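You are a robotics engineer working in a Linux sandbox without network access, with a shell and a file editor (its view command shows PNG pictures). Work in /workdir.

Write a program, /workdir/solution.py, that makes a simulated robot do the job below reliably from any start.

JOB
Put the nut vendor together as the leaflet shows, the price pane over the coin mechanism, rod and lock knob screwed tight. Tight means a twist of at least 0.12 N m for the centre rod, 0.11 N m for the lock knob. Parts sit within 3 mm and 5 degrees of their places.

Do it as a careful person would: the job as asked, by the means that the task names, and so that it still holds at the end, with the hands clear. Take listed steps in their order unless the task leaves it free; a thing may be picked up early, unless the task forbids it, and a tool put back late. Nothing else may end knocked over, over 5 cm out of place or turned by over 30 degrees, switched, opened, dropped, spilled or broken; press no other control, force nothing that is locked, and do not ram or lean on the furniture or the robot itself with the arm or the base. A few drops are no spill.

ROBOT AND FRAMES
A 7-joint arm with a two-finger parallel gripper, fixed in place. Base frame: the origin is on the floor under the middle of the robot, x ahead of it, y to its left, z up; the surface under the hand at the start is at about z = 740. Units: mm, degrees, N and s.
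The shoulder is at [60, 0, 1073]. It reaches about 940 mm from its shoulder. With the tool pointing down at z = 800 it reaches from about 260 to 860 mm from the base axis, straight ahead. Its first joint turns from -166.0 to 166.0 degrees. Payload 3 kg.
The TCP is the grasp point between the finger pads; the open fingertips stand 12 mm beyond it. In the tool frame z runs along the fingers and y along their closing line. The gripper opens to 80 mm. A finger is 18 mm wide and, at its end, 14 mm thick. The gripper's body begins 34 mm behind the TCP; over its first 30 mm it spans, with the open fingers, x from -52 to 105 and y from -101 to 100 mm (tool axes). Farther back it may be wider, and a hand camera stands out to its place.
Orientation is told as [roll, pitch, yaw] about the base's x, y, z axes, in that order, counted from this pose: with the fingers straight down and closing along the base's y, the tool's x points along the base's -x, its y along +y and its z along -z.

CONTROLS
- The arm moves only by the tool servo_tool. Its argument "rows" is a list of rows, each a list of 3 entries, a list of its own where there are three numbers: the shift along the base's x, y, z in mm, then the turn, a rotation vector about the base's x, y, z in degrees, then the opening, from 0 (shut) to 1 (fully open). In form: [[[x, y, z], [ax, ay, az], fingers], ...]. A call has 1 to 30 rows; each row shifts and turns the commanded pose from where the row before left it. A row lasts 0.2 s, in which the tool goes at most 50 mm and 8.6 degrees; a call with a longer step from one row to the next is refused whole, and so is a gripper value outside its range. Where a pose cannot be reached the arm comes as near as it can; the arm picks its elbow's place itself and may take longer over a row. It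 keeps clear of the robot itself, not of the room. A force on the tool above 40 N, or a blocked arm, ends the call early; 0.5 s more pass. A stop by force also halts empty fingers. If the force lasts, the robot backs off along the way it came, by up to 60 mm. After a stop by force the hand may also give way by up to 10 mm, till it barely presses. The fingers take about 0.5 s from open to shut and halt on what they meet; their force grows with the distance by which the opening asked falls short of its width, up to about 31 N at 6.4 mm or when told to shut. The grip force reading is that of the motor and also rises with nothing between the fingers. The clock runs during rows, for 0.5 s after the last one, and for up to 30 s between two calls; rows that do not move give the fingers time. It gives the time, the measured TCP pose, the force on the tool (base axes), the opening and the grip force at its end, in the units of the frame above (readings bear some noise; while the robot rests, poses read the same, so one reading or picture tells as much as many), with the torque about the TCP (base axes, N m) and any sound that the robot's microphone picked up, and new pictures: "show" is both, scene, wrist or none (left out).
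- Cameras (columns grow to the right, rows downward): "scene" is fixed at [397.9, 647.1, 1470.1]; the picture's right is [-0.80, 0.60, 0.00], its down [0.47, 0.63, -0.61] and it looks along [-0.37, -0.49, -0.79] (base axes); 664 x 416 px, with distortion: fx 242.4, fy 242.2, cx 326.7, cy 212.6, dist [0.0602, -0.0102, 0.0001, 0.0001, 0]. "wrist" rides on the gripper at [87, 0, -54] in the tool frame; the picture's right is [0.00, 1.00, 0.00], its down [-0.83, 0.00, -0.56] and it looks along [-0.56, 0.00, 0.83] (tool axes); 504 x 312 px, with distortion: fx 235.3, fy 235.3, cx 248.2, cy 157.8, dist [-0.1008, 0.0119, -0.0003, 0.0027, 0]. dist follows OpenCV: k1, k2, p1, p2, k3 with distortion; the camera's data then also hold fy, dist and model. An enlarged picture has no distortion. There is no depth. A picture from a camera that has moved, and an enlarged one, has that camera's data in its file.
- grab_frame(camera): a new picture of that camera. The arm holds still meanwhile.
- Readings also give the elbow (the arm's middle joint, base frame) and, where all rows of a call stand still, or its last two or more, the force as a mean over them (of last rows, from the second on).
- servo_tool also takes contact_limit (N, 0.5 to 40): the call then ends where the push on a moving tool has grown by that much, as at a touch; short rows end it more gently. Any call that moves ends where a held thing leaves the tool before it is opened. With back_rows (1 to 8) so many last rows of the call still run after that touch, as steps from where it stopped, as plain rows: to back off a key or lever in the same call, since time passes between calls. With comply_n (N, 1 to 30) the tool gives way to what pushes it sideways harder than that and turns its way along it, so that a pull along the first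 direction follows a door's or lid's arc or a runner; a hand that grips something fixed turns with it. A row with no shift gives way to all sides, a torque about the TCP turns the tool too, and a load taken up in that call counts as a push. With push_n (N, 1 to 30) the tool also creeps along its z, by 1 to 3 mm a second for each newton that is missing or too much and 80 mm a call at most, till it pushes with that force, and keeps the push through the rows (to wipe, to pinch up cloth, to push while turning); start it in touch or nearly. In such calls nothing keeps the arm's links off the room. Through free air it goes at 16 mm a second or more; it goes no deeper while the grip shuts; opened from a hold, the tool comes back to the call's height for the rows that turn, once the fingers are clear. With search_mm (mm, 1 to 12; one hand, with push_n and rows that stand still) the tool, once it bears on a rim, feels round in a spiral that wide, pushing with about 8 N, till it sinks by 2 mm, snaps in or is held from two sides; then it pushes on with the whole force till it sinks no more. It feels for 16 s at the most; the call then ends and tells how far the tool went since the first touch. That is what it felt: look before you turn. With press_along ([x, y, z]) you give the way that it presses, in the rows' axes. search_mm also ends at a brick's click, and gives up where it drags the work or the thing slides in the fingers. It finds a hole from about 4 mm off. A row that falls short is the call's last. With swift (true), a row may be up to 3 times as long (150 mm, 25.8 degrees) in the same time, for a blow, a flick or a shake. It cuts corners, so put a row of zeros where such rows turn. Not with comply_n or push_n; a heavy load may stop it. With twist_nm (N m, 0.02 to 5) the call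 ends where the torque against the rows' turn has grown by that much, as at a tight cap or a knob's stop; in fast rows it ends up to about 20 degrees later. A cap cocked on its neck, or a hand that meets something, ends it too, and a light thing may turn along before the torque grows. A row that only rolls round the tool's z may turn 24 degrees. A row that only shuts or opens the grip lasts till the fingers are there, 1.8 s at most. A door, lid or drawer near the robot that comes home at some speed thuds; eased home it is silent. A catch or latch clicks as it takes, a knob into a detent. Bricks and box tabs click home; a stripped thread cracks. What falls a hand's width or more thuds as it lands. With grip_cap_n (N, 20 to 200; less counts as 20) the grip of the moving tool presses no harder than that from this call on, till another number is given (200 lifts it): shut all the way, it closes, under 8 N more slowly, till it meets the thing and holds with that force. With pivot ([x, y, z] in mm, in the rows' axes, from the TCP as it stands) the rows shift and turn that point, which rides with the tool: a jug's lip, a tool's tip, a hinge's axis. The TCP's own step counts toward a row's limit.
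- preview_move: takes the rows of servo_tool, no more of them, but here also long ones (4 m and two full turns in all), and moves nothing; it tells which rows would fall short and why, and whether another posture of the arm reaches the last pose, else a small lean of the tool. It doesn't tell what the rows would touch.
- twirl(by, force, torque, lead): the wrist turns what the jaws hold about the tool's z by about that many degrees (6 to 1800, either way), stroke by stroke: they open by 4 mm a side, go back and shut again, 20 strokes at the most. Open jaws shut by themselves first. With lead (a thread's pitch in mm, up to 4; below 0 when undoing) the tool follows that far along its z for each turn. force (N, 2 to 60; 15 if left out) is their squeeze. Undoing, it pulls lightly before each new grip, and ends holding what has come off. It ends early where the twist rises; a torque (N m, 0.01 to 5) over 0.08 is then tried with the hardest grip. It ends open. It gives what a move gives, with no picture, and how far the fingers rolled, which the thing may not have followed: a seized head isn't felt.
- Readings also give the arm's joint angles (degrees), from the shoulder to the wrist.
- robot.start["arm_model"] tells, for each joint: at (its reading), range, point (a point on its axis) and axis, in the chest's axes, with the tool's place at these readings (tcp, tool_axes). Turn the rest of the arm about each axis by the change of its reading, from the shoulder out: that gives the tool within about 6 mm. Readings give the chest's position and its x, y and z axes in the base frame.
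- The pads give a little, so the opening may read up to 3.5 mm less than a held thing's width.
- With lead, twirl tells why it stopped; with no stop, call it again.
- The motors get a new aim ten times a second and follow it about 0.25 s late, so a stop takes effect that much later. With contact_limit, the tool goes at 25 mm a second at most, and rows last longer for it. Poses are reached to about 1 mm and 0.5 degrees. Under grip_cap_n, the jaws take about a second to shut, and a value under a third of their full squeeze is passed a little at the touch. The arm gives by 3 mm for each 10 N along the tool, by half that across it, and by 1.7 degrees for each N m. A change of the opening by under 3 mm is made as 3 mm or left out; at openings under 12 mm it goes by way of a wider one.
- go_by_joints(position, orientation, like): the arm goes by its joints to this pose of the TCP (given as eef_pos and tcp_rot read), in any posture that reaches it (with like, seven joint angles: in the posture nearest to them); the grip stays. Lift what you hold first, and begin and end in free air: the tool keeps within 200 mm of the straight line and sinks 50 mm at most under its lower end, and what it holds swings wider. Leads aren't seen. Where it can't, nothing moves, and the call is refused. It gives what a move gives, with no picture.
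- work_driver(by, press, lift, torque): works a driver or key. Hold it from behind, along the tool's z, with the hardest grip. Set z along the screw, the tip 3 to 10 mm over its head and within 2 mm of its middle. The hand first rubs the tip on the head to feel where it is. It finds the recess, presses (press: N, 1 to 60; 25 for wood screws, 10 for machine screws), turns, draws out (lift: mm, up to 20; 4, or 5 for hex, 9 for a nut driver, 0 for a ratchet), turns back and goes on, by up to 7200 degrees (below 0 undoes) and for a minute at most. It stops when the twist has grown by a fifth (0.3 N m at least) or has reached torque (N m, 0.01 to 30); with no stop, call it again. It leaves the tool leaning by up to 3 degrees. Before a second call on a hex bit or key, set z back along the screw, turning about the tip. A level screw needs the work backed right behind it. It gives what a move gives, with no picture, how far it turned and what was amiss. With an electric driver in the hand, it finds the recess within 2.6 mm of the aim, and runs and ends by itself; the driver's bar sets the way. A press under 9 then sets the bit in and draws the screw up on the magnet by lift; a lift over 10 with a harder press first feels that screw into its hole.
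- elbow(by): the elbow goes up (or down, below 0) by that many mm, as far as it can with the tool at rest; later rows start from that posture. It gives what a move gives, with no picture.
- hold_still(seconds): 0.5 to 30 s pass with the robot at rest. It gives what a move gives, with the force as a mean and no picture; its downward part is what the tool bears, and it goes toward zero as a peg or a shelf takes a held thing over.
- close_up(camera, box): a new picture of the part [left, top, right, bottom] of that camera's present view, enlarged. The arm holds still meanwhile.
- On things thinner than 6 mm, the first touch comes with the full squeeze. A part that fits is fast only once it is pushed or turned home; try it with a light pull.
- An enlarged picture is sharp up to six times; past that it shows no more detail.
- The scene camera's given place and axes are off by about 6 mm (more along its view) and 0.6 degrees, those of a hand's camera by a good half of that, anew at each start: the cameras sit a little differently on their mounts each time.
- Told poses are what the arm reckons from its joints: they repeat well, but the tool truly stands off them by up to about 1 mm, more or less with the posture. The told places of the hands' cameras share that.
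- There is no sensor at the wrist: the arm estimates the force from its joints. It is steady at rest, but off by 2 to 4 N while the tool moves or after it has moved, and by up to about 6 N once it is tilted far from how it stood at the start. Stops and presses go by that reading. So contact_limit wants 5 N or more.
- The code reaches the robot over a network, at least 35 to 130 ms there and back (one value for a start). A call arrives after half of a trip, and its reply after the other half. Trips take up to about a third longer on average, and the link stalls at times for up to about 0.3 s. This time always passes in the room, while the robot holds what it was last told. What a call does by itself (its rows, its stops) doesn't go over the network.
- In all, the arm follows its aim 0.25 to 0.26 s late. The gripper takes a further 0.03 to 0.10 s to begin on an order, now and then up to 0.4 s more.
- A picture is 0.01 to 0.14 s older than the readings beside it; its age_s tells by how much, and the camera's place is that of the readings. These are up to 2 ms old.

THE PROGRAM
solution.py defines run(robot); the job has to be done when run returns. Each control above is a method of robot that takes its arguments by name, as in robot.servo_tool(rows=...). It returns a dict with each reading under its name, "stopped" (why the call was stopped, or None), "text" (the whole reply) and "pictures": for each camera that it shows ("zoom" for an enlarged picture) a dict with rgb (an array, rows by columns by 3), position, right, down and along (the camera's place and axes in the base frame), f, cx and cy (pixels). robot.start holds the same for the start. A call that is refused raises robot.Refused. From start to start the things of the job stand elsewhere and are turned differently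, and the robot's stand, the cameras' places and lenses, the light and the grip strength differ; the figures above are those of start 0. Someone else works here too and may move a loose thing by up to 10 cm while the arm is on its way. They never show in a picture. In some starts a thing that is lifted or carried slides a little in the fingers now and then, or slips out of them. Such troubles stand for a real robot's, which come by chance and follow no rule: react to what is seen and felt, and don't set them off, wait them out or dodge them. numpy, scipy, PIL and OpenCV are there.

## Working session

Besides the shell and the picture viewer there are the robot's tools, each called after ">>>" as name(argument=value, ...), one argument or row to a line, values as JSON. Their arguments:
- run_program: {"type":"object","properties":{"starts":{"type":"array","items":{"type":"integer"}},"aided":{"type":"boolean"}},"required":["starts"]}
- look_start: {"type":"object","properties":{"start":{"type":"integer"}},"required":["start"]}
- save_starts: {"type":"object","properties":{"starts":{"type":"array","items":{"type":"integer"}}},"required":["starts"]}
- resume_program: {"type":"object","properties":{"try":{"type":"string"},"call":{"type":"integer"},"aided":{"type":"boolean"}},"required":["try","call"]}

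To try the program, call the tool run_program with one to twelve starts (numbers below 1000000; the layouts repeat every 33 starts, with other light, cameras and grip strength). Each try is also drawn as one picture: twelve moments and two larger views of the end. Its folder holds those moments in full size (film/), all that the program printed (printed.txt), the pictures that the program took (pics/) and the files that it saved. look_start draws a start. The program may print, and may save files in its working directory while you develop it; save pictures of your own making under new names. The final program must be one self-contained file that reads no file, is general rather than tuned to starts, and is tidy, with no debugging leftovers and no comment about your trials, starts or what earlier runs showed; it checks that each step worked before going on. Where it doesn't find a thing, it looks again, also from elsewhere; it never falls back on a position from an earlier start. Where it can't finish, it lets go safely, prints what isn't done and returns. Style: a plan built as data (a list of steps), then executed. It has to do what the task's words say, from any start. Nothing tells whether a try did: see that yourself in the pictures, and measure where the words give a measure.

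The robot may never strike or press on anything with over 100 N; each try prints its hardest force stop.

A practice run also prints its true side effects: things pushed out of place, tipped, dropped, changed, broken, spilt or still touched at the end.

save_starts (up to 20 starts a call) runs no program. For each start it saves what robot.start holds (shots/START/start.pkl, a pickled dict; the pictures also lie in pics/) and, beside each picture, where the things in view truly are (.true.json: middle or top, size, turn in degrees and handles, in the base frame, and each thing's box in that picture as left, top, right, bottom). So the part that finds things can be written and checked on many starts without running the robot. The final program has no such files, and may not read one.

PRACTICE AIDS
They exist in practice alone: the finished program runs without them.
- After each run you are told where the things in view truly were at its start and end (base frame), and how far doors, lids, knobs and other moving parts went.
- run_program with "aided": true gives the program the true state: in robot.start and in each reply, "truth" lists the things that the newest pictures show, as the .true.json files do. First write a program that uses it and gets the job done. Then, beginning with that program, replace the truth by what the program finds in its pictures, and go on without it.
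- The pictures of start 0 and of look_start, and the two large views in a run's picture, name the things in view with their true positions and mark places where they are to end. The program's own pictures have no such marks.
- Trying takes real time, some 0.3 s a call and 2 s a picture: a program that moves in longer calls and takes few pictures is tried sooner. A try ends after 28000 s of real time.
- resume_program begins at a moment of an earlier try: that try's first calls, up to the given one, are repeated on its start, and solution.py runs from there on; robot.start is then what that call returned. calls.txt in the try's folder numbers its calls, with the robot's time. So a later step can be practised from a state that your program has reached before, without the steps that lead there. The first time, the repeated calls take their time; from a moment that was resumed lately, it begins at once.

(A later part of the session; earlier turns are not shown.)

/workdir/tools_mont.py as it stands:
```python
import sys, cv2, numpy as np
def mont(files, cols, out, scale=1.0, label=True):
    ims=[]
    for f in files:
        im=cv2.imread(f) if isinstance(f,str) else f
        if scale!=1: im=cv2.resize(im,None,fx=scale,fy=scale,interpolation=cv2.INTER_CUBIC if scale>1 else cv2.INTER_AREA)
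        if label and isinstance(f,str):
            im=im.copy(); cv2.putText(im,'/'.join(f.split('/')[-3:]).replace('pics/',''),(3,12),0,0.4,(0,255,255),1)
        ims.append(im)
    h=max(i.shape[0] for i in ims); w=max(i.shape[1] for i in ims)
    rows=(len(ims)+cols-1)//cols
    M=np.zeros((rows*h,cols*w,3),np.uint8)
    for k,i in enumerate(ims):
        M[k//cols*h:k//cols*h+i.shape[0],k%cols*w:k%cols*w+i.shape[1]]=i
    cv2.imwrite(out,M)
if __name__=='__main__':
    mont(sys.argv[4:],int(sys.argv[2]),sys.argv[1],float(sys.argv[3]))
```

```bash
cd /workdir && cmp solution.py tmp/final_v3.py && echo same; ls runs/054_start303 runs/054_start300; cat tmp/ps.py; tail -60 runs/054_start303/calls.txt | cut -c1-200
```

```text
same
runs/054_start300:
calls.txt
film
film.png
pics
printed.txt
solution.py

runs/054_start303:
calls.txt
film
film.png
pics
printed.txt
solution.py
import glob,json,sys
sys.path.insert(0,'/workdir')
from tools_mont import *
run,lo,hi=sys.argv[1],int(sys.argv[2]),int(sys.argv[3])
calls=[l.split() for l in open(f'runs/{run}/calls.txt')]; cs=[int(c[0]) for c in calls if c[-1]=='close_up']
fs=sorted(glob.glob(f'runs/{run}/pics/*_zoom.png'),key=lambda f:int(f.split('/')[-1].split('_')[0]))
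ims=[]
for c,f in zip(cs,fs):
    if lo<=c<=hi:
        j=json.load(open(f[:-3]+'json')); im=cv2.imread(f); cv2.putText(im,f"{c} {np.round(j['position']).astype(int).tolist()}",(3,22),0,0.8,(0,255,255),2); ims.append(im)
mont(ims,5,'tmp/m.png',float(sys.argv[4]) if len(sys.argv)>4 else 0.55,False); print(len(ims))
566 1129.7 s close_up
567 1133.8 s servo_tool
568 1133.9 s close_up
569 1138.2 s servo_tool
570 1138.3 s close_up
571 1140.6 s servo_tool
572 1140.7 s close_up
573 1143.2 s servo_tool
574 1143.3 s close_up
575 1146.8 s servo_tool
576 1146.8 s close_up
577 1151.7 s servo_tool
578 1151.8 s close_up
579 1157.7 s servo_tool
580 1157.8 s close_up
581 1160.8 s servo_tool
582 1161.8 s servo_tool
583 1162.8 s servo_tool
584 1165.4 s servo_tool
585 1171.2 s servo_tool
586 1171.3 s close_up
587 1175.4 s servo_tool
588 1175.5 s close_up
589 1179.8 s servo_tool
590 1179.9 s close_up
591 1182.2 s servo_tool
592 1182.3 s close_up
593 1184.8 s servo_tool
594 1184.9 s close_up
595 1188.3 s servo_tool
596 1188.5 s close_up
597 1193.3 s servo_tool
598 1193.4 s close_up
599 1198.5 s servo_tool
600 1198.7 s close_up
601 1201.6 s servo_tool
602 1202.6 s servo_tool
603 1203.7 s servo_tool
604 1206.3 s servo_tool
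605 1210.7 s servo_tool
606 1210.9 s close_up
607 1214.9 s servo_tool
608 1215.0 s close_up
609 1219.3 s servo_tool
610 1219.4 s close_up
611 1221.8 s servo_tool
612 1221.9 s close_up
613 1224.3 s servo_tool
614 1224.6 s close_up
615 1228.1 s servo_tool
616 1228.2 s close_up
617 1233.0 s servo_tool
618 1233.2 s close_up
619 1239.2 s servo_tool
620 1239.3 s close_up
621 1242.3 s servo_tool
622 1243.3 s servo_tool
623 1244.3 s servo_tool
624 1246.9 s servo_tool
625 1249.5 s servo_tool
```

View /workdir/runs/054_start303/film.png

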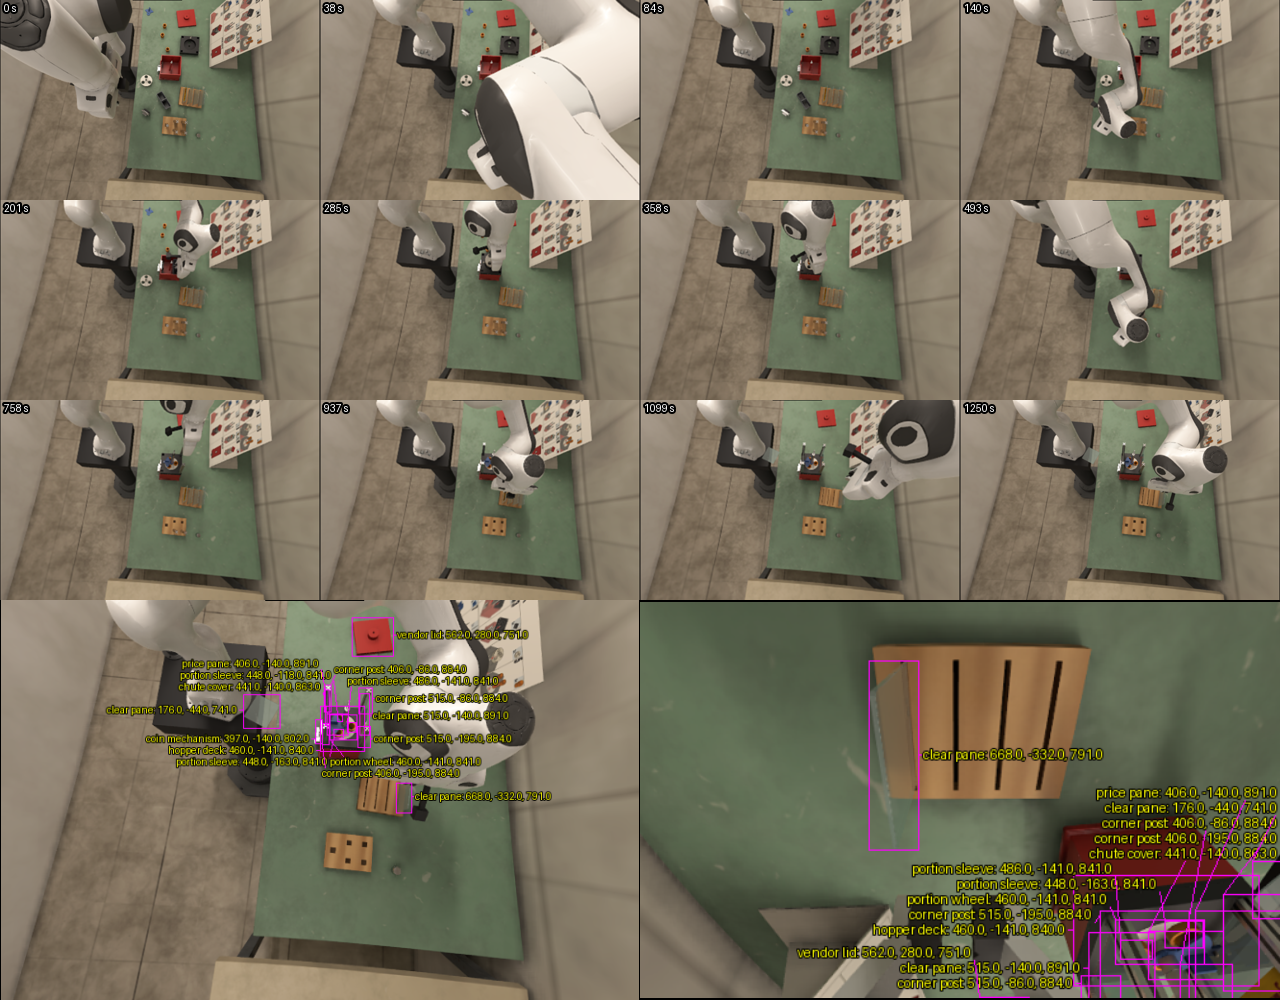

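View /workdir/runs/054_start312/film.png

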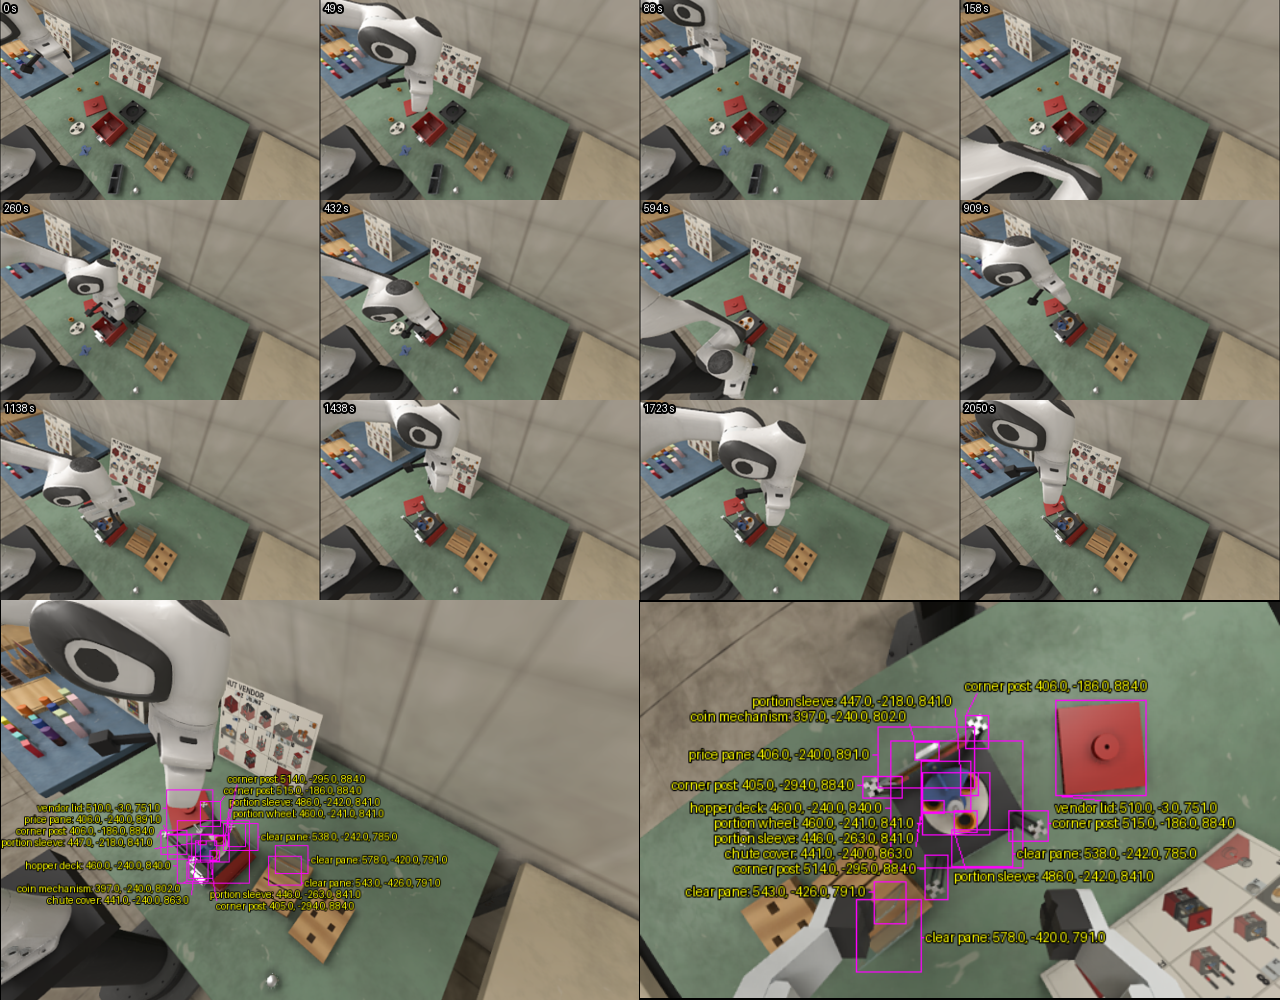

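```bash
cd /workdir && cat tmp/slips.py; python3 tmp/ps.py 054_start303 455 545 0.5; sed -n 455,545p runs/054_start303/calls.txt | awk '{printf "%s:%s:%s  ",$1,$2,substr($4,1,5)}'; cp tmp/m.png tmp/m303.png
```

```text
import sys,re,os,glob
for d in sorted(sum((glob.glob(f'runs/{a}_start*') for a in sys.argv[1:]),[])):
  if not os.path.exists(d+'/arm.txt'): continue
  L=open(d+'/arm.txt').read().split('\n')
  last=None
  for i,l in enumerate(L):
    m=re.match(r'(\d+) ([\d.]+) (\S+) (\S+) (\d+) at\[(.*?)\].* w([\d.]+)',l)
    if not m: continue
    at=[float(x) for x in m[6].split(',')]
    if m[3] in('close_on/fingers','take/fingers'): last=(int(m[1]),float(m[2]),at,float(m[7]))
    if 'held thing left' in l:
        print(d[5:],m[1],m[3],'w',last[3],'dt',round(float(m[2])-last[1],1),'d',[round(a-b) for a,b in zip(at,last[2])],re.search(r'row \d+',l)[0],'of',m[5],l.split('left the')[1][:150])
31
455:926.6:close  456:931.3:servo  457:931.4:close  458:936.6:servo  459:936.7:close  460:939.6:servo  461:940.4:servo  462:942.4:servo  463:947.2:servo  464:947.3:close  465:947.5:close  466:948.7:servo  467:948.8:close  468:948.9:close  469:949.0:close  470:953.5:servo  471:953.6:close  472:954.1:close  473:954.2:close  474:955.3:servo  475:956.5:servo  476:957.7:servo  477:958.9:servo  478:965.6:servo  479:967.5:servo  480:968.4:servo  481:969.4:servo  482:972.0:servo  483:972.1:close  484:976.5:servo  485:976.6:close  486:979.5:servo  487:980.5:servo  488:982.6:servo  489:989.7:servo  490:993.1:servo  491:993.2:close  492:993.3:close  493:994.6:servo  494:994.7:close  495:994.8:close  496:994.9:close  497:998.7:servo  498:998.8:close  499:999.3:close  500:999.5:close  501:1000.5:servo  502:1001.7:servo  503:1002.9:servo  504:1004.2:servo  505:1005.4:servo  506:1006.6:servo  507:1007.9:servo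  508:1009.1:servo  509:1010.3:servo  510:1016.9:servo  511:1019.0:servo  512:1019.9:servo  513:1020.7:servo  514:1023.3:servo  515:1023.4:close  516:1030.2:servo  517:1031.2:servo  518:1031.4:close  519:1034.3:servo  520:1035.3:servo  521:1037.3:servo  522:1042.6:servo  523:1043.8:servo  524:1046.5:servo  525:1049.1:servo  526:1049.2:close  527:1052.7:servo  528:1052.8:close  529:1057.1:servo  530:1057.2:close  531:1059.5:servo  532:1059.6:close  533:1062.1:servo  534:1062.2:close  535:1065.7:servo  536:1065.8:close  537:1070.6:servo  538:1070.7:close  539:1076.6:servo  540:1076.8:close  541:1079.6:servo  542:1080.7:servo  543:1081.8:servo  544:1084.4:servo  545:1090.1:servo  
```

View /workdir/tmp/m303.png

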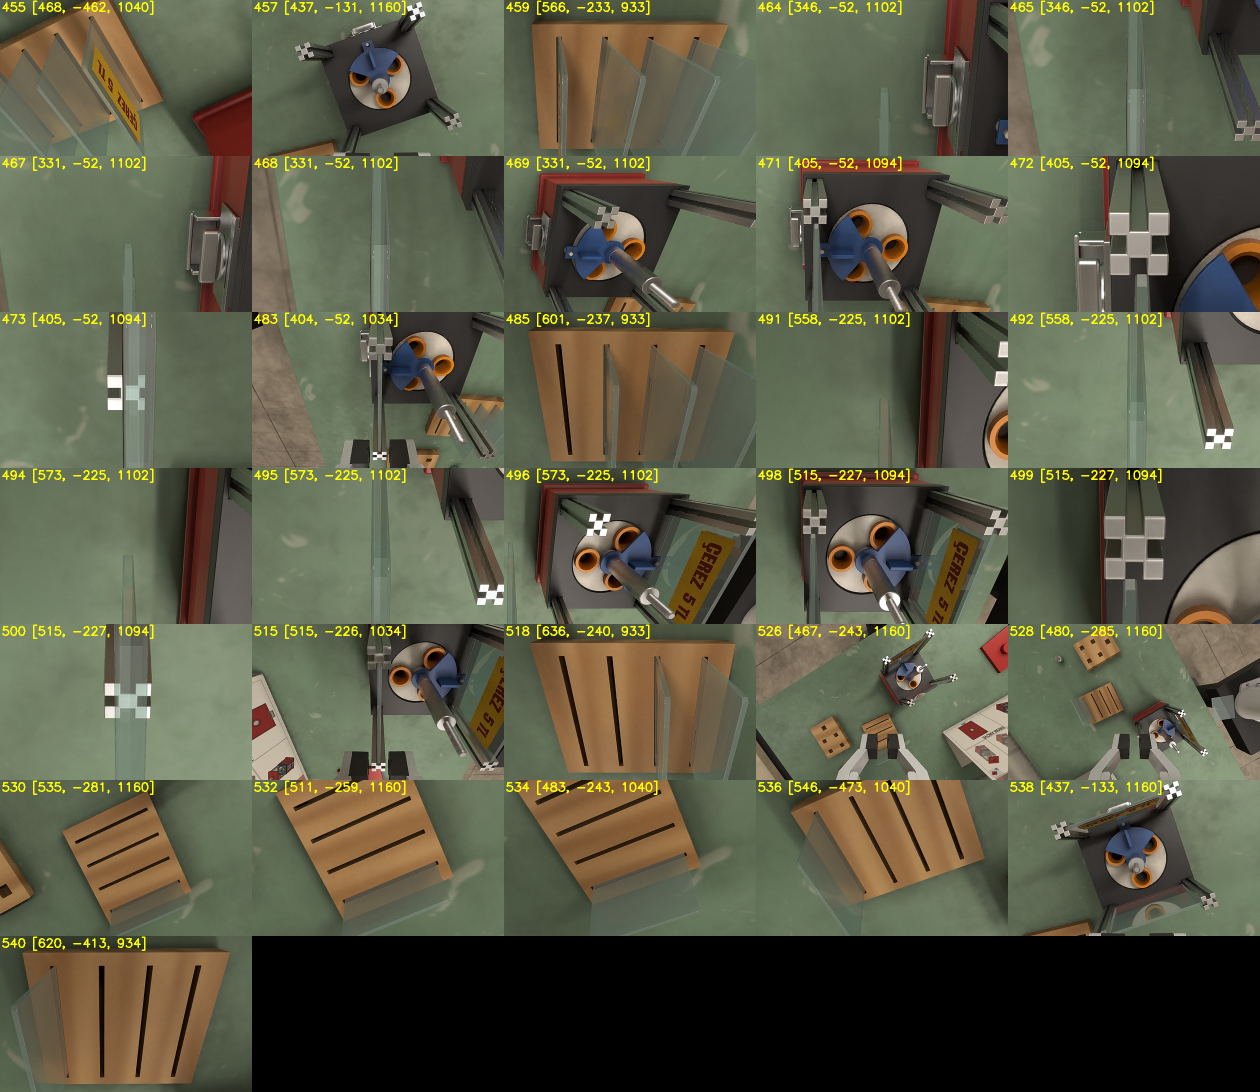

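```bash
cd /workdir && awk '$2>1050 && $2<1330 {printf "%s:%s:%s  ",$1,$2,substr($4,1,5)}' runs/054_start312/calls.txt; lo=$(awk '$2>1105{print $1; exit}' runs/054_start312/calls.txt); hi=$(awk '$2>1290{print $1; exit}' runs/054_start312/calls.txt); python3 tmp/ps.py 054_start312 $lo $hi 0.5; cp tmp/m.png tmp/m312.png; echo; python3 tmp/slips.py 03? 04[3459] 052 | grep -E " w [23]\.| w 1\." | cut -c1-90
```

```text
518:1052.7:servo  519:1052.7:close  520:1080.6:servo  521:1080.7:close  522:1082.7:servo  523:1082.7:close  524:1085.3:servo  525:1085.3:close  526:1088.8:servo  527:1088.8:close  528:1094.8:servo  529:1094.8:close  530:1097.4:servo  531:1097.4:close  532:1099.8:servo  533:1099.8:close  534:1102.2:servo  535:1102.3:close  536:1104.7:servo  537:1104.7:close  538:1106.2:servo  539:1107.7:go_by  540:1112.5:servo  541:1112.6:close  542:1115.3:servo  543:1115.4:close  544:1118.1:servo  545:1118.2:close  546:1120.7:servo  547:1120.8:close  548:1123.5:servo  549:1123.5:close  550:1125.6:servo  551:1127.4:go_by  552:1131.8:servo  553:1131.8:close  554:1134.4:servo  555:1134.4:close  556:1138.4:servo  557:1138.5:close  558:1165.8:servo  559:1165.9:close  560:1168.5:servo  561:1168.5:close  562:1172.5:servo  563:1172.5:close  564:1200.6:servo  565:1200.7:close  566:1203.2:servo  567:1203.3:close  568:1207.5:servo  569:1207.6:close  570:1235.8:servo  571:1235.9:close  572:1238.4:servo  573:1238.5:close  574:1242.7:servo  575:1242.8:close  576:1271.2:servo  577:1271.4:close  578:1274.0:servo  579:1274.0:close  580:1277.5:servo  581:1277.6:close  582:1301.6:servo  583:1304.2:servo  584:1308.2:servo  585:1308.2:close  586:1311.7:servo  587:1311.7:close  588:1315.3:servo  589:1315.3:close  590:1317.9:servo  591:1317.9:close  592:1321.9:servo  593:1322.0:close  20

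035_start5 212 insert/travel w 3.2 dt 5.3 d [57, -111, 148] row 13 of 23  tool; the comman
037_start10 84 insert/travel w 3.5 dt 3.8 d [14, 17, 101] row 6 of 14  tool; the commanded
037_start18 382 shift/move w 2.6 dt 1.6 d [0, 0, 22] row 6 of 7  tool; the commanded pose 
038_start10 91 insert/travel w 3.5 dt 3.5 d [3, 4, 85] row 5 of 17  tool; the commanded po
039_start10 89 insert/travel w 3.5 dt 3.8 d [12, 13, 98] row 6 of 14  tool; the commanded 
039_start10 395 insert/travel w 2.4 dt 3.2 d [0, 0, 95] row 4 of 15  tool; the commanded p
039_start34 232 shift/move w 3.5 dt 2.2 d [0, 0, 25] row 7 of 7  tool; the commanded pose 
039_start51 101 shift/move w 3.3 dt 2.1 d [0, 0, 25] row 7 of 7  tool; the commanded pose 
039_start51 414 insert/travel w 2.2 dt 4.8 d [-4, 25, 110] row 10 of 30  tool; the command
043_start76 404 insert/travel w 2.3 dt 3.5 d [0, 0, 117] row 4 of 22  tool; the commanded 
043_start77 469 g/insert w 2.5 dt 9.3 d [-112, 145, 213] row 4 of 9  tool; the commanded p
043_start78 124 insert/travel w 3.5 dt 4.4 d [-3, 50, 86] row 7 of 16  tool; the commanded
043_start80 124 shift/move w 3.4 dt 2.1 d [0, 0, 25] row 7 of 7  tool; the commanded pose 
043_start83 104 insert/travel w 3.3 dt 8.3 d [-152, 441, 146] row 29 of 30  tool; the comm
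043_start85 214 shift/move w 3.3 dt 2.4 d [0, 0, 25] row 7 of 7  tool; the commanded pose 
044_start6 99 insert/travel w 3.5 dt 4.1 d [36, 75, 105] row 8 of 14  tool; the commanded 
049_start45 1191 insert/travel w 3.0 dt 277.4 d [74, -59, 110] row 3 of 3  tool; the comma
049_start50 581 insert/travel w 2.2 dt 8.4 d [-15, 126, 214] row 28 of 30  tool; the comma
052_start5 447 shift/move w 2.3 dt 1.8 d [-1, 0, 26] row 7 of 7  tool; the commanded pose 
```

View /workdir/tmp/m312.png

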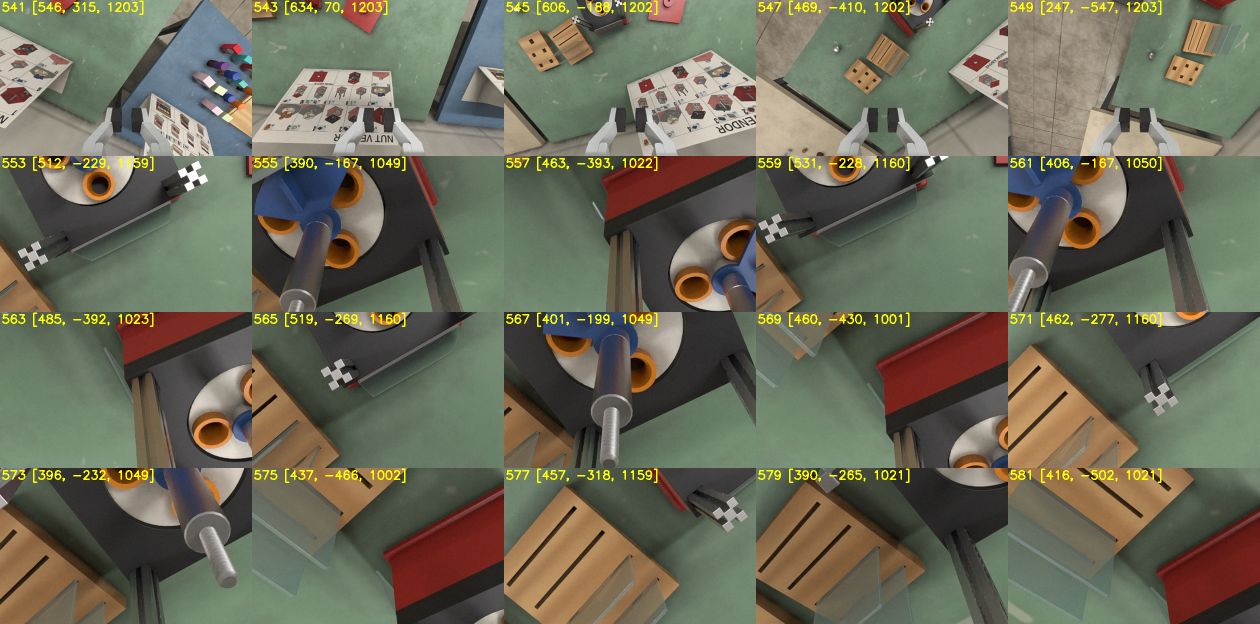

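```bash
cd /workdir; sed -n 95,244p dev/p2_vision.py; sed -n 1,83p dev/p3_parts.py | grep -v '^$'; sed -n 93,133p dev/p3_parts.py
```

```text
    def responses(self, spread):
        """For eight edge directions, how clearly such an edge runs within `spread` pixels."""
        gx, gy = (cv2.Sobel(self.smooth, -1, *d, ksize=3) / 8 for d in ((1, 0), (0, 1)))
        slopes = [norm(gx * np.cos(a) + gy * np.sin(a)) for a in np.arange(8) * np.pi / 8]
        size = 2 * int(spread) + 1
        kernel = cv2.getStructuringElement(cv2.MORPH_ELLIPSE, (size, size))
        out = []
        for k, slope in enumerate(slopes):
            clean = np.maximum(slope - 1.5 * slopes[k - 4] - 1.5, 0).astype(np.float32)
            out.append(cv2.GaussianBlur(cv2.dilate(clean / (clean + 5), kernel), (0, 0), 0.5 + 0.5 * spread))
        return np.array(out)


def scan(views, shape, poses, shifts, spread, others=(), keep=1):
    """Tries each pose with each shift, `spread` mm apart; gives the best shift of the best poses.

    A place that a like shape takes up does not count.
    """
    scores = np.zeros((len(poses), len(shifts)))
    for view in views:
        maps = view.responses(0.6 * spread * view.scale(apply(poses[0], shape.middle)))
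        for score, T in zip(scores, poses):
            p, t = view.visible(shape, T, others, 500)
            if len(p) >= 12:
                normal = view.lines(T, p, t)[1]
                bins = np.round(np.arctan2(normal[:, 1], normal[:, 0]) * 8 / np.pi).astype(int) % 8
                at = view.project(apply(T, p) + shifts[:, None])
                u, v = np.clip(np.round(at), 0, view.size - 1).astype(int).transpose(2, 0, 1)
                score += np.where(view.within(at, 0), maps[bins, v, u], 0.1).mean(1)
    middles = np.array([apply(T, shape.middle) for T in poses])[:, None] + shifts
    for twin in [at for other, at in others if (other.high == shape.high).all()]:
        scores[norm(middles - apply(twin, shape.middle)) < 12] = 0
    best = np.argsort(-scores.max(1), kind="stable")[:keep]
    return [shifted(poses[k], shifts[scores[k].argmax()]) for k in best if scores[k].any()]


def level_scan(view, shape, T, span, count, yaws, others, keep=1):
    """A scan over level shifts up to `span` and the given turns."""
    grid = np.linspace(-span, span, 2 * count + 1)
    poses = [nudged(T, np.array([0, 0, 0, 0, 0, yaw]), apply(T, shape.middle)) for yaw in yaws]
    return scan([view], shape, poses, np.array([(x, y, 0) for x in grid for y in grid]), span / count, others, keep)


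def adjust(items, slack, values, reaches):
    """Finds the values that draw shapes' edges onto the edges in pictures.

    items: (view, shape, place, others), where place(values) is the shape's pose.
    slack: how far each value is expected to lie from zero.
    Gives the values and, for each item, the numbers of edge points that fit and that are in view.
    """
    stiff = np.diag(1 / np.maximum(np.asarray(slack, float), 1e-3) ** 2)
    for k, reach in enumerate(reaches):
        if k in (0, 2):
            seen = [view.visible(shape, place(values), others) for view, shape, place, others in items]
        counts = np.array([len(p) for p, _ in seen])
        if counts.sum() < 10:
            return values, 0 * counts, counts
        rows, errors, strengths = [], [], []
        for (view, _, place, _), (p, t) in zip(items, seen):
            if len(p):
                at, normal = view.lines(place(values), p, t)
                offset, strength = view.edges_near(at, normal, reach)
                moved = [view.project(apply(place(values + step), p)) for step in 0.01 * np.eye(len(values))]
                rows.append(((np.array(moved) - at) * normal).sum(-1).T / 0.01)
                errors.append(offset)
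                strengths.append(strength)
        J, error, strength = np.vstack(rows), np.concatenate(errors), np.concatenate(strengths)
        trust = strength * np.repeat(np.minimum(1.0, 60 / np.maximum(counts, 1)), counts) / 0.35 ** 2
        step = np.zeros(len(values))
        for width in (1.5 * reach, 1.0 * reach, 0.7 * reach, 0.7 * reach):
            w = trust * np.clip(1 - ((error - J @ step) / width) ** 2, 0, 1) ** 2
            step = np.linalg.solve(J.T @ (J * w[:, None]) + stiff, J.T @ (w * error) - stiff @ values)
        values = values + step
    good = (np.abs(error - J @ step) < 0.9) & (strength > 0.2)
    return values, np.array([part.sum() for part in np.split(good, np.cumsum(counts)[:-1])]), counts


Fit = namedtuple("Fit", "pose share points")


def fit(views, shape, prior, slack, others=(), start=None, about=None, axes=np.eye(3), reaches=(6, 4, 2.5, 1.5, 1.5)):
    """The shape's pose in the views, and the share of its visible edge points that lie on edges.

    slack: the expected error of `prior`, as shifts (mm) and turns (degrees)
    along `axes` about the shape's point `about`. The search begins at `start`.
    """
    about = shape.middle if about is None else about
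    pivot = apply(prior, about)

    def place(values):
        return nudged(prior, np.r_[axes @ values[:3], axes @ values[3:]], pivot)

    start = prior if start is None else start
    values = np.r_[(apply(start, about) - pivot) @ axes, turn_between(prior, start) @ axes]
    values, good, counts = adjust([(view, shape, place, others) for view in views], slack, values, reaches)
    return Fit(place(values), good.sum() / max(counts.sum(), 1), int(counts.sum()))


ON_TABLE = (6, 6, 0.3, 0.1, 0.1, 6)
UNCALIBRATED = (6, 6, 6, 0.4, 0.4, 6)


def match(view, kind, rough, span, others=(), any_yaw=False, slack=ON_TABLE):
    """The best fit of a part on the level of a rough pose, within `span` of it."""
    shape = kind.shape
    step = np.clip(400 / norm(rough[:2, :3] @ (shape.high - shape.low)), 2.5, 8)
    yaws = np.arange(0, kind.period, step) if any_yaw else step * np.arange(-2, 3)
    fits = [Fit(rough, 0.0, 0)]
    yaws, fine_yaws = (yaws, [-step / 3, 0, step / 3]) if kind.period else ([0], [0])
    for coarse in level_scan(view, shape, rough, span, 10, yaws, others, 3):
        for fine in level_scan(view, shape, coarse, 1 + span / 8, 5, fine_yaws, others):
            fits.append(fit([view], shape, fine, slack, others, reaches=(4, 3, 2, 1.5, 1.5)))
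    best = max(fits, key=lambda found: found.share)
    if any_yaw and kind.period == 360 and best.points:
        pivot = apply(best.pose, (0, kind.patch[2], shape.middle[2]))
        for yaw in (90, 180, 270):
            turned = nudged(best.pose, np.array([0, 0, 0, 0, 0, yaw]), pivot)
            fits.append(fit([view], shape, turned, slack, others, reaches=(4, 3, 2, 1.5, 1.5)))
    return max(fits, key=lambda found: found.share)


def upended(shape):
    """The move that stands a shape on its head, in the same place."""
    return frame(turn((0, 180, 0)), (0, 0, shape.high[2]))


def jostled(kind, T, by):
    """T turned at random by about that many degrees; a slender part with corners by more about its axis."""
    angles = DICE.normal(0, by, 3) * (1, 1, 2.7 if kind.period and kind.shape.tall else 1)
    return T @ nudged(np.eye(4), np.r_[0, 0, 0, angles], kind.shape.middle)


def match_fallen(views, kind, lean, place, others):
    """The best fit of a part that lies at about that lean near the place, in a view from above and slanting ones.

    Its share is cut where other things would hide much of the part, and is none if it would lie in the table.
    """
    shape = kind.shape.all_round
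    lying = kind._replace(shape=shape, period=360 if lean % 180 else kind.period)
    poses = [match(views[0], lying, place @ shape.resting(lean), 30, others, any_yaw=True).pose]
    for spread, rise in ((3, 5), (2, 3), (1.3, 2), (0.8, 2)):
        poses += [jostled(kind, T, 2.4 * spread) for T in poses for _ in range(24 // len(poses))]
        shifts = np.vstack([np.zeros(3), spread * DICE.normal(0, (2.5, 2.5, rise), (1000, 3))])
        poses = scan(views, shape, poses, shifts, spread, others, 4) or poses[:1]
    fits = [fit(views, shape, T, (2, 2, 2, 3, 3, 3), others, reaches=(5, 4, 3, 2.5, 2, 2)) for T in poses]
    T, share, points = max(fits, key=lambda found: found.share * found.points ** 0.5)
    whole = sum(len(view.visible(shape, T)[0]) for view in views)
    sunk = max(0, TABLE - apply(T, shape.outline)[:, 2].min())
    return Fit(shifted(T, sunk * UP), share * min(1, points / (0.7 * whole + 1)) * (sunk < 4), points)
# ---------------------------------------------------------------- the parts
# Each part's origin is on its underside; its front is its -y.
def body_shape():
    return Shape([square(141, 0, 8, edges=""), square(130.3, 8, 84.5, edges="ts"),
                  square(120.1, 12, 84.5, cut=True, edges="t"),
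                  block(-25.15, 25.15, -65.15, -60.05, 39.3, 84.5, cut=True),
                  block(-24, 24, -85, -65, 8, 34, edges=""), block(-60, 60, 12.4, 15.4, 12, 22, edges="t"),
                  disc(12, 12, 112.3), disc(6, 112.3, 128, edges="s")])
def mechanism_shape():
    return Shape([block(-29.85, 29.85, -6.05, -3.25, 0, 44, edges="ts"),
                  block(-24.4, 24.4, -3.25, 2.5, 0, 44, edges="ts"),
                  block(-24.4, 24.4, 2.5, 3.3, 0, 35.8, edges=""),
                  block(-29.85, 29.85, 3.3, 6.05, 0, 35.8, edges="ts"),
                  block(-18.5, 18.5, 6.05, 17.6, 0.5, 33),
                  block(-16.3, 16.3, -19.5, -9.2, 13, 19.5, edges="t")], 1.2)
def drawer_shape():
    return Shape([block(-57.7, 57.7, -20.15, 20.15, 0, 49.8, edges="t"),
                  block(-55.4, 55.4, -17.8, 17.8, 2, 49.8, cut=True, edges="t"),
                  block(-1.9, 1.9, -17.3, 17.3, 2, 69.7)])
def deck_shape():
    return Shape([square(118, 0, 6.7, edges=""), square(130, 6.7, 26.8), disc(84.2, 10.9, 26.8, cut=True),
                  *[square(14.6, 10.9, 26.8, x, y, cut=True, edges="t") for x, y in CORNERS],
                  disc(12.8, 0, 10.9, cut=True, edges="t"), disc(20.6, 0, 10.9, 0, -27, cut=True, edges="t"),
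                  disc(8, 26.8, 35, 0, -47), disc(4, 35, 42.5, 0, -47)])
def wheel_shape():
    return Shape([disc(81.7, 0, 13.7), disc(21.5, 13.7, 23.8), disc(13, 0, 23.8, cut=True, edges="t"),
                  *[disc(22.9, 0, 13.7, x, y, cut=True, edges="t") for x, y in POCKETS]], 1.5)
def sleeve_shape():
    return Shape([disc(22.1, 0, 12.1), disc(27.1, 12.1, 20.2), disc(21, 12.1, 20.2, cut=True, edges="t")], 1.0)
def cover_shape():
    arc = np.radians(np.linspace(-54.2, 54.2, 13) - 90)
    sector = np.vstack([[0, 0], 41 * np.c_[np.cos(arc), np.sin(arc)]])
    return Shape([disc(25.8, 0, 2.7), Prism(0, 2.7, sector, edges="t"),
                  block(-6.9, 6.9, -52, -40, 0, 2.7), block(-1.75, 1.75, -38.6, -17.4, 2.7, 19.6),
                  disc(7.1, 0, 2.7, cut=True, edges="t"), disc(5, 0, 2.7, 0, -47, cut=True, edges="t")], 1.0)
def rod_shape():
    return Shape([disc(16, 0, 79), disc(5.9, 79, 110, edges="s")], 1.0)
def post_shape():
    return Shape([square(5.8, 0, 110, edges="t"),
                  *[square(4.8, 0, 110, x, y) for x in (-4.5, 4.5) for y in (-4.5, 4.5)]], 0.6)
def pane_shape():
    return Shape([block(-51, 51, -1.5, 1.5, 0, 93)], clear=True)
def lid_shape():
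    return Shape([square(132.9, 0, 10), disc(39.3, 10, 21.5), disc(7.4, 0, 21.5, cut=True, edges="t")])
def knob_shape():
    return Shape([disc(26.8, 0, 15, edges=""), disc(22, 15, 19.1, edges="t"), disc(7, 0, 8, cut=True, edges="")], 0.7)
def post_rack_shape():
    return Shape([block(-55, 55, -75, 75, 0, 19.6), square(18, 5, 19.6, *ROD_HOLE, cut=True, edges="t"),
                  *[square(16.4, 5, 19.6, x, y, cut=True, edges="t") for x, y in POST_HOLES]])
def pane_rack_shape():
    return Shape([block(-62, 62, -75, 75, 0, 19.6),
                  *[block(-53, 53, y - 2.25, y + 2.25, 5, 19.6, cut=True, edges="t") for y in SLOTS]])
SLOTS = (-54, -18, 18, 54)
CHAMFER = 2.0

# period: the turn after which the part looks the same (0 if round)
# patch: the width, length, middle's y and height of the coloured patch that it shows from above
# enough: the share of its edges that must fit a picture
# leans: how it may come to lie after a fall; enough_fallen: the share that must then fit three pictures
Kind = namedtuple("Kind", "name shape period colour patch enough leans enough_fallen",
                  defaults=(None, None, 0.5, (), 0.5))

BODY = Kind("body", body_shape(), 360, "red", (130, 130, 0, 84))
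MECHANISM = Kind("coin mechanism", mechanism_shape(), 360, "grey", (56, 26, 2, 33), 0.5, (44, 119, -90, -144), 0.55)
DRAWER = Kind("coin drawer", drawer_shape(), 180, "dark", (116, 40, 0, 50), 0.5, (90,))
DECK = Kind("deck", deck_shape(), 360, "dark", (130, 130, 0, 27))
WHEEL = Kind("wheel", wheel_shape(), 120, "white", (74, 74, 0, 14))
SLEEVE = Kind("sleeve", sleeve_shape(), 0, "orange", (24, 24, 0, 18), 0.5, (78, 180))
COVER = Kind("chute cover", cover_shape(), 360, "blue", (44, 44, -22, 3))
ROD = Kind("centre rod", rod_shape(), 0, "grey", (16, 90, 0, 14), 0.5, (30, 60, 90), 0.46)
POST = Kind("post", post_shape(), 90, "grey", (14, 100, 0, 14), 0.5, (30, 60, 90), 0.6)
PANE = Kind("clear pane", pane_shape(), 180, "glass", (94, 94, 0, 3), 0.5, (60, 76, 90))
PRICE_PANE = PANE._replace(name="price pane")
LID = Kind("lid", lid_shape(), 90, "red", (133, 133, 0, 9))
KNOB = Kind("lock knob", knob_shape(), 0, "grey", (24, 24, 0, 18), 0.7, (90, 180), 0.4)
POST_RACK = Kind("post rack", post_rack_shape(), 360, "wood", (110, 150, 0, 19))
PANE_RACK = Kind("pane rack", pane_rack_shape(), 180, "wood", (124, 150, 0, 19))
LEAFLET = Kind("leaflet", leaflet_shape(), 360)
TABLE_EDGE = Kind("table's edge", Shape([block(-250, 250, 0, 500, -20, 0, edges="t")], 5.0), 360)
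PANE_SIDES = Shape([block(-51, 51, -1.5, 1.5, 0, 93, edges="s")], 1.0, clear=True)


@functools.lru_cache(maxsize=None)
def finger_shape(opening, pads=True):
    """Both fingers in the tool's frame."""
    pieces = ((11, 27, -34, -11), (10, 20, -11, -5), (9, 14.5, -5, 11.5))[:3 if pads else 2]
    return Shape([block(-half, half, side * opening / 2, side * (opening / 2 + thick), z0, z1)
                  for side in (-1, 1) for half, thick, z0, z1 in pieces], 3.0)


PALM = Shape([block(-23, 23, -101, 101, -64, -34), block(-32, 32, -104, 104, -100, -64),
              block(-46, 46, -104, 104, -160, -100), block(-52, -23, -23, 23, -90, -34),
              block(23, 106, -18, 18, -100, -38)], 12.0)
```

```bash
cd /workdir && cat dev/t_inject.py dev/t_watch.py tmp/pl.sh; ls runs/05[02]_start*/state9.pkl runs/04[39]_start*/state9.pkl | tr '\n' ' '
```

```text
_ins=Fitter.insert
def _insert(b,target,turned,early,offset):
    part,a=b.held,b.arm
    if part.shape.clear and target.base.kind is DECK and part in b.todrop:
        b.todrop.remove(part)
        above=shifted(target.pose@pose(yaw=turned),(target.entry+20)*UP)@inv(b.in_hand)
        if a.wound_up(80): b.unwind()
        poses=b.route(b.lookouts(above,target)[0])
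        s=25+np.cumsum(norm(np.diff([a.aim[:3,3]]+[p[:3,3] for p in poses],axis=0)))
        dist=min(75+b.rng.exponential(110),s[-1])
        k=min(int(np.searchsorted(s,dist)),len(poses)-1); poses=(poses+[poses[-1]]*3)[:k+2]
        if k>26: a.follow(poses[:k-20]); poses=poses[k-20:]; k=20
        rows=a.rows(poses)
        for r in rows[k:]: r[2]=9/80
        a.call(b.robot.servo_tool,rows=rows); a.aim=a.pose; a.opening=9; a.follow([a.aim]*2); a.fingers(0)
        log('DROP',part.kind.name,'after',round(dist),'of',round(s[-1]),'moved',(poses[k][:3,3]-(b.home.pose@b.grasp.tool)[:3,3]).round(),'call',b.robot.n)
        b.dropped=True
        raise Trouble('injected drop')
    return _ins(b,target,turned,early,offset)
Fitter.insert=_insert
_rec=Fitter.recover
def _recover(b,target):
    part=b.held; _rec(b,target)
    if b.dropped:
        b.dropped=False; b.count+=1; _save(b,40+b.count); log('STATE',40+b.count,'after call',b.robot.n,'astray',b.things.index(part),'truth',_truth(b,part.middle))
Fitter.recover=_recover
def run(robot):
    b=Fitter(_Robot(robot)); b.dropped=False; b.count=0; b.todrop=[]; b.take_stock(); b.rng=np.random.default_rng(int(robot.start['pictures']['wrist']['f']*1000)+1)
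    try:
        for k in range(8):
            _save(b,k); b.do(PLAN[k]._replace(thread=None),PLAN[k+1:])
        b.look_ahead(PLAN[8:])
    except Trouble as e: print('GAVE UP',e); return
    _save(b,8); log(f'STEP 8 after call {b.robot.n}')
    errands=[*b.errands(PLAN[8]),*b.errands(PLAN[9])]; b.todrop=[errands[k][0] for k in (0,2,3)]
    for j,(part,target) in enumerate(errands):
        try: b.persist(functools.partial(b.seat,part,target,[],[]),target); print('OK',j,end='; '); log('STATE DONE',j,b.robot.n)
        except Trouble as e: print('GAVE UP',j,e); b.stand_clear(); break
def _truth(b,near):
    rep=b.robot.grab_frame(camera='scene'); t=rep['truth']; t=t['things'] if isinstance(t,dict) else t
    cv2.imwrite(f'scene{b.robot.n}.png',rep['pictures']['scene']['rgb'][:,:,::-1])
    t=[x for x in t if 'pane' in x['name'] and 'rack' not in x['name']]
    t=min(t,key=lambda x:norm(np.array(x['centre'])-near),default=None)
    return t and (t['name'],t['centre'],t['yaw'],t['tilt'])
def _tw(name):
    f=getattr(Fitter,name)
    def g(b,pane,*a):
        log(f'  #{b.robot.n} > {name}')
        try: return f(b,pane,*a)
        finally:
            p=b.arm.pose@b.in_hand if b.held else pane.pose
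            log(f'  #{b.robot.n} < {name} belief',apply(p,pane.shape.middle).round(1),round(yaw_of(lying_frame(p)),1),'F',b.arm.force,'truth',_truth(b,pane.middle))
    setattr(Fitter,name,g)
for _n in ('slide','reach_under','tip_up','take_fallen','find_pane'): _tw(_n)
#!/bin/bash
# pl.sh RUN: pane recovery log
grep -h "STATE\|DROP\|TROUBLE\|< \|SEARCH\|sits\|JAM\|ASIDE\|SEEK\|SLIDE\|REFUSED\|40 N" /workdir/runs/$1/log.txt | sed 's/ F \[[^]]*\]//; s/belief //; s/  */ /g' | cut -c1-150
runs/043_start72/state9.pkl runs/043_start75/state9.pkl runs/043_start77/state9.pkl runs/043_start78/state9.pkl runs/043_start79/state9.pkl runs/043_start80/state9.pkl runs/043_start81/state9.pkl runs/043_start82/state9.pkl runs/043_start83/state9.pkl runs/043_start84/state9.pkl runs/043_start85/state9.pkl runs/052_start123/state9.pkl runs/052_start28/state9.pkl runs/052_start32/state9.pkl runs/052_start5/state9.pkl 
```

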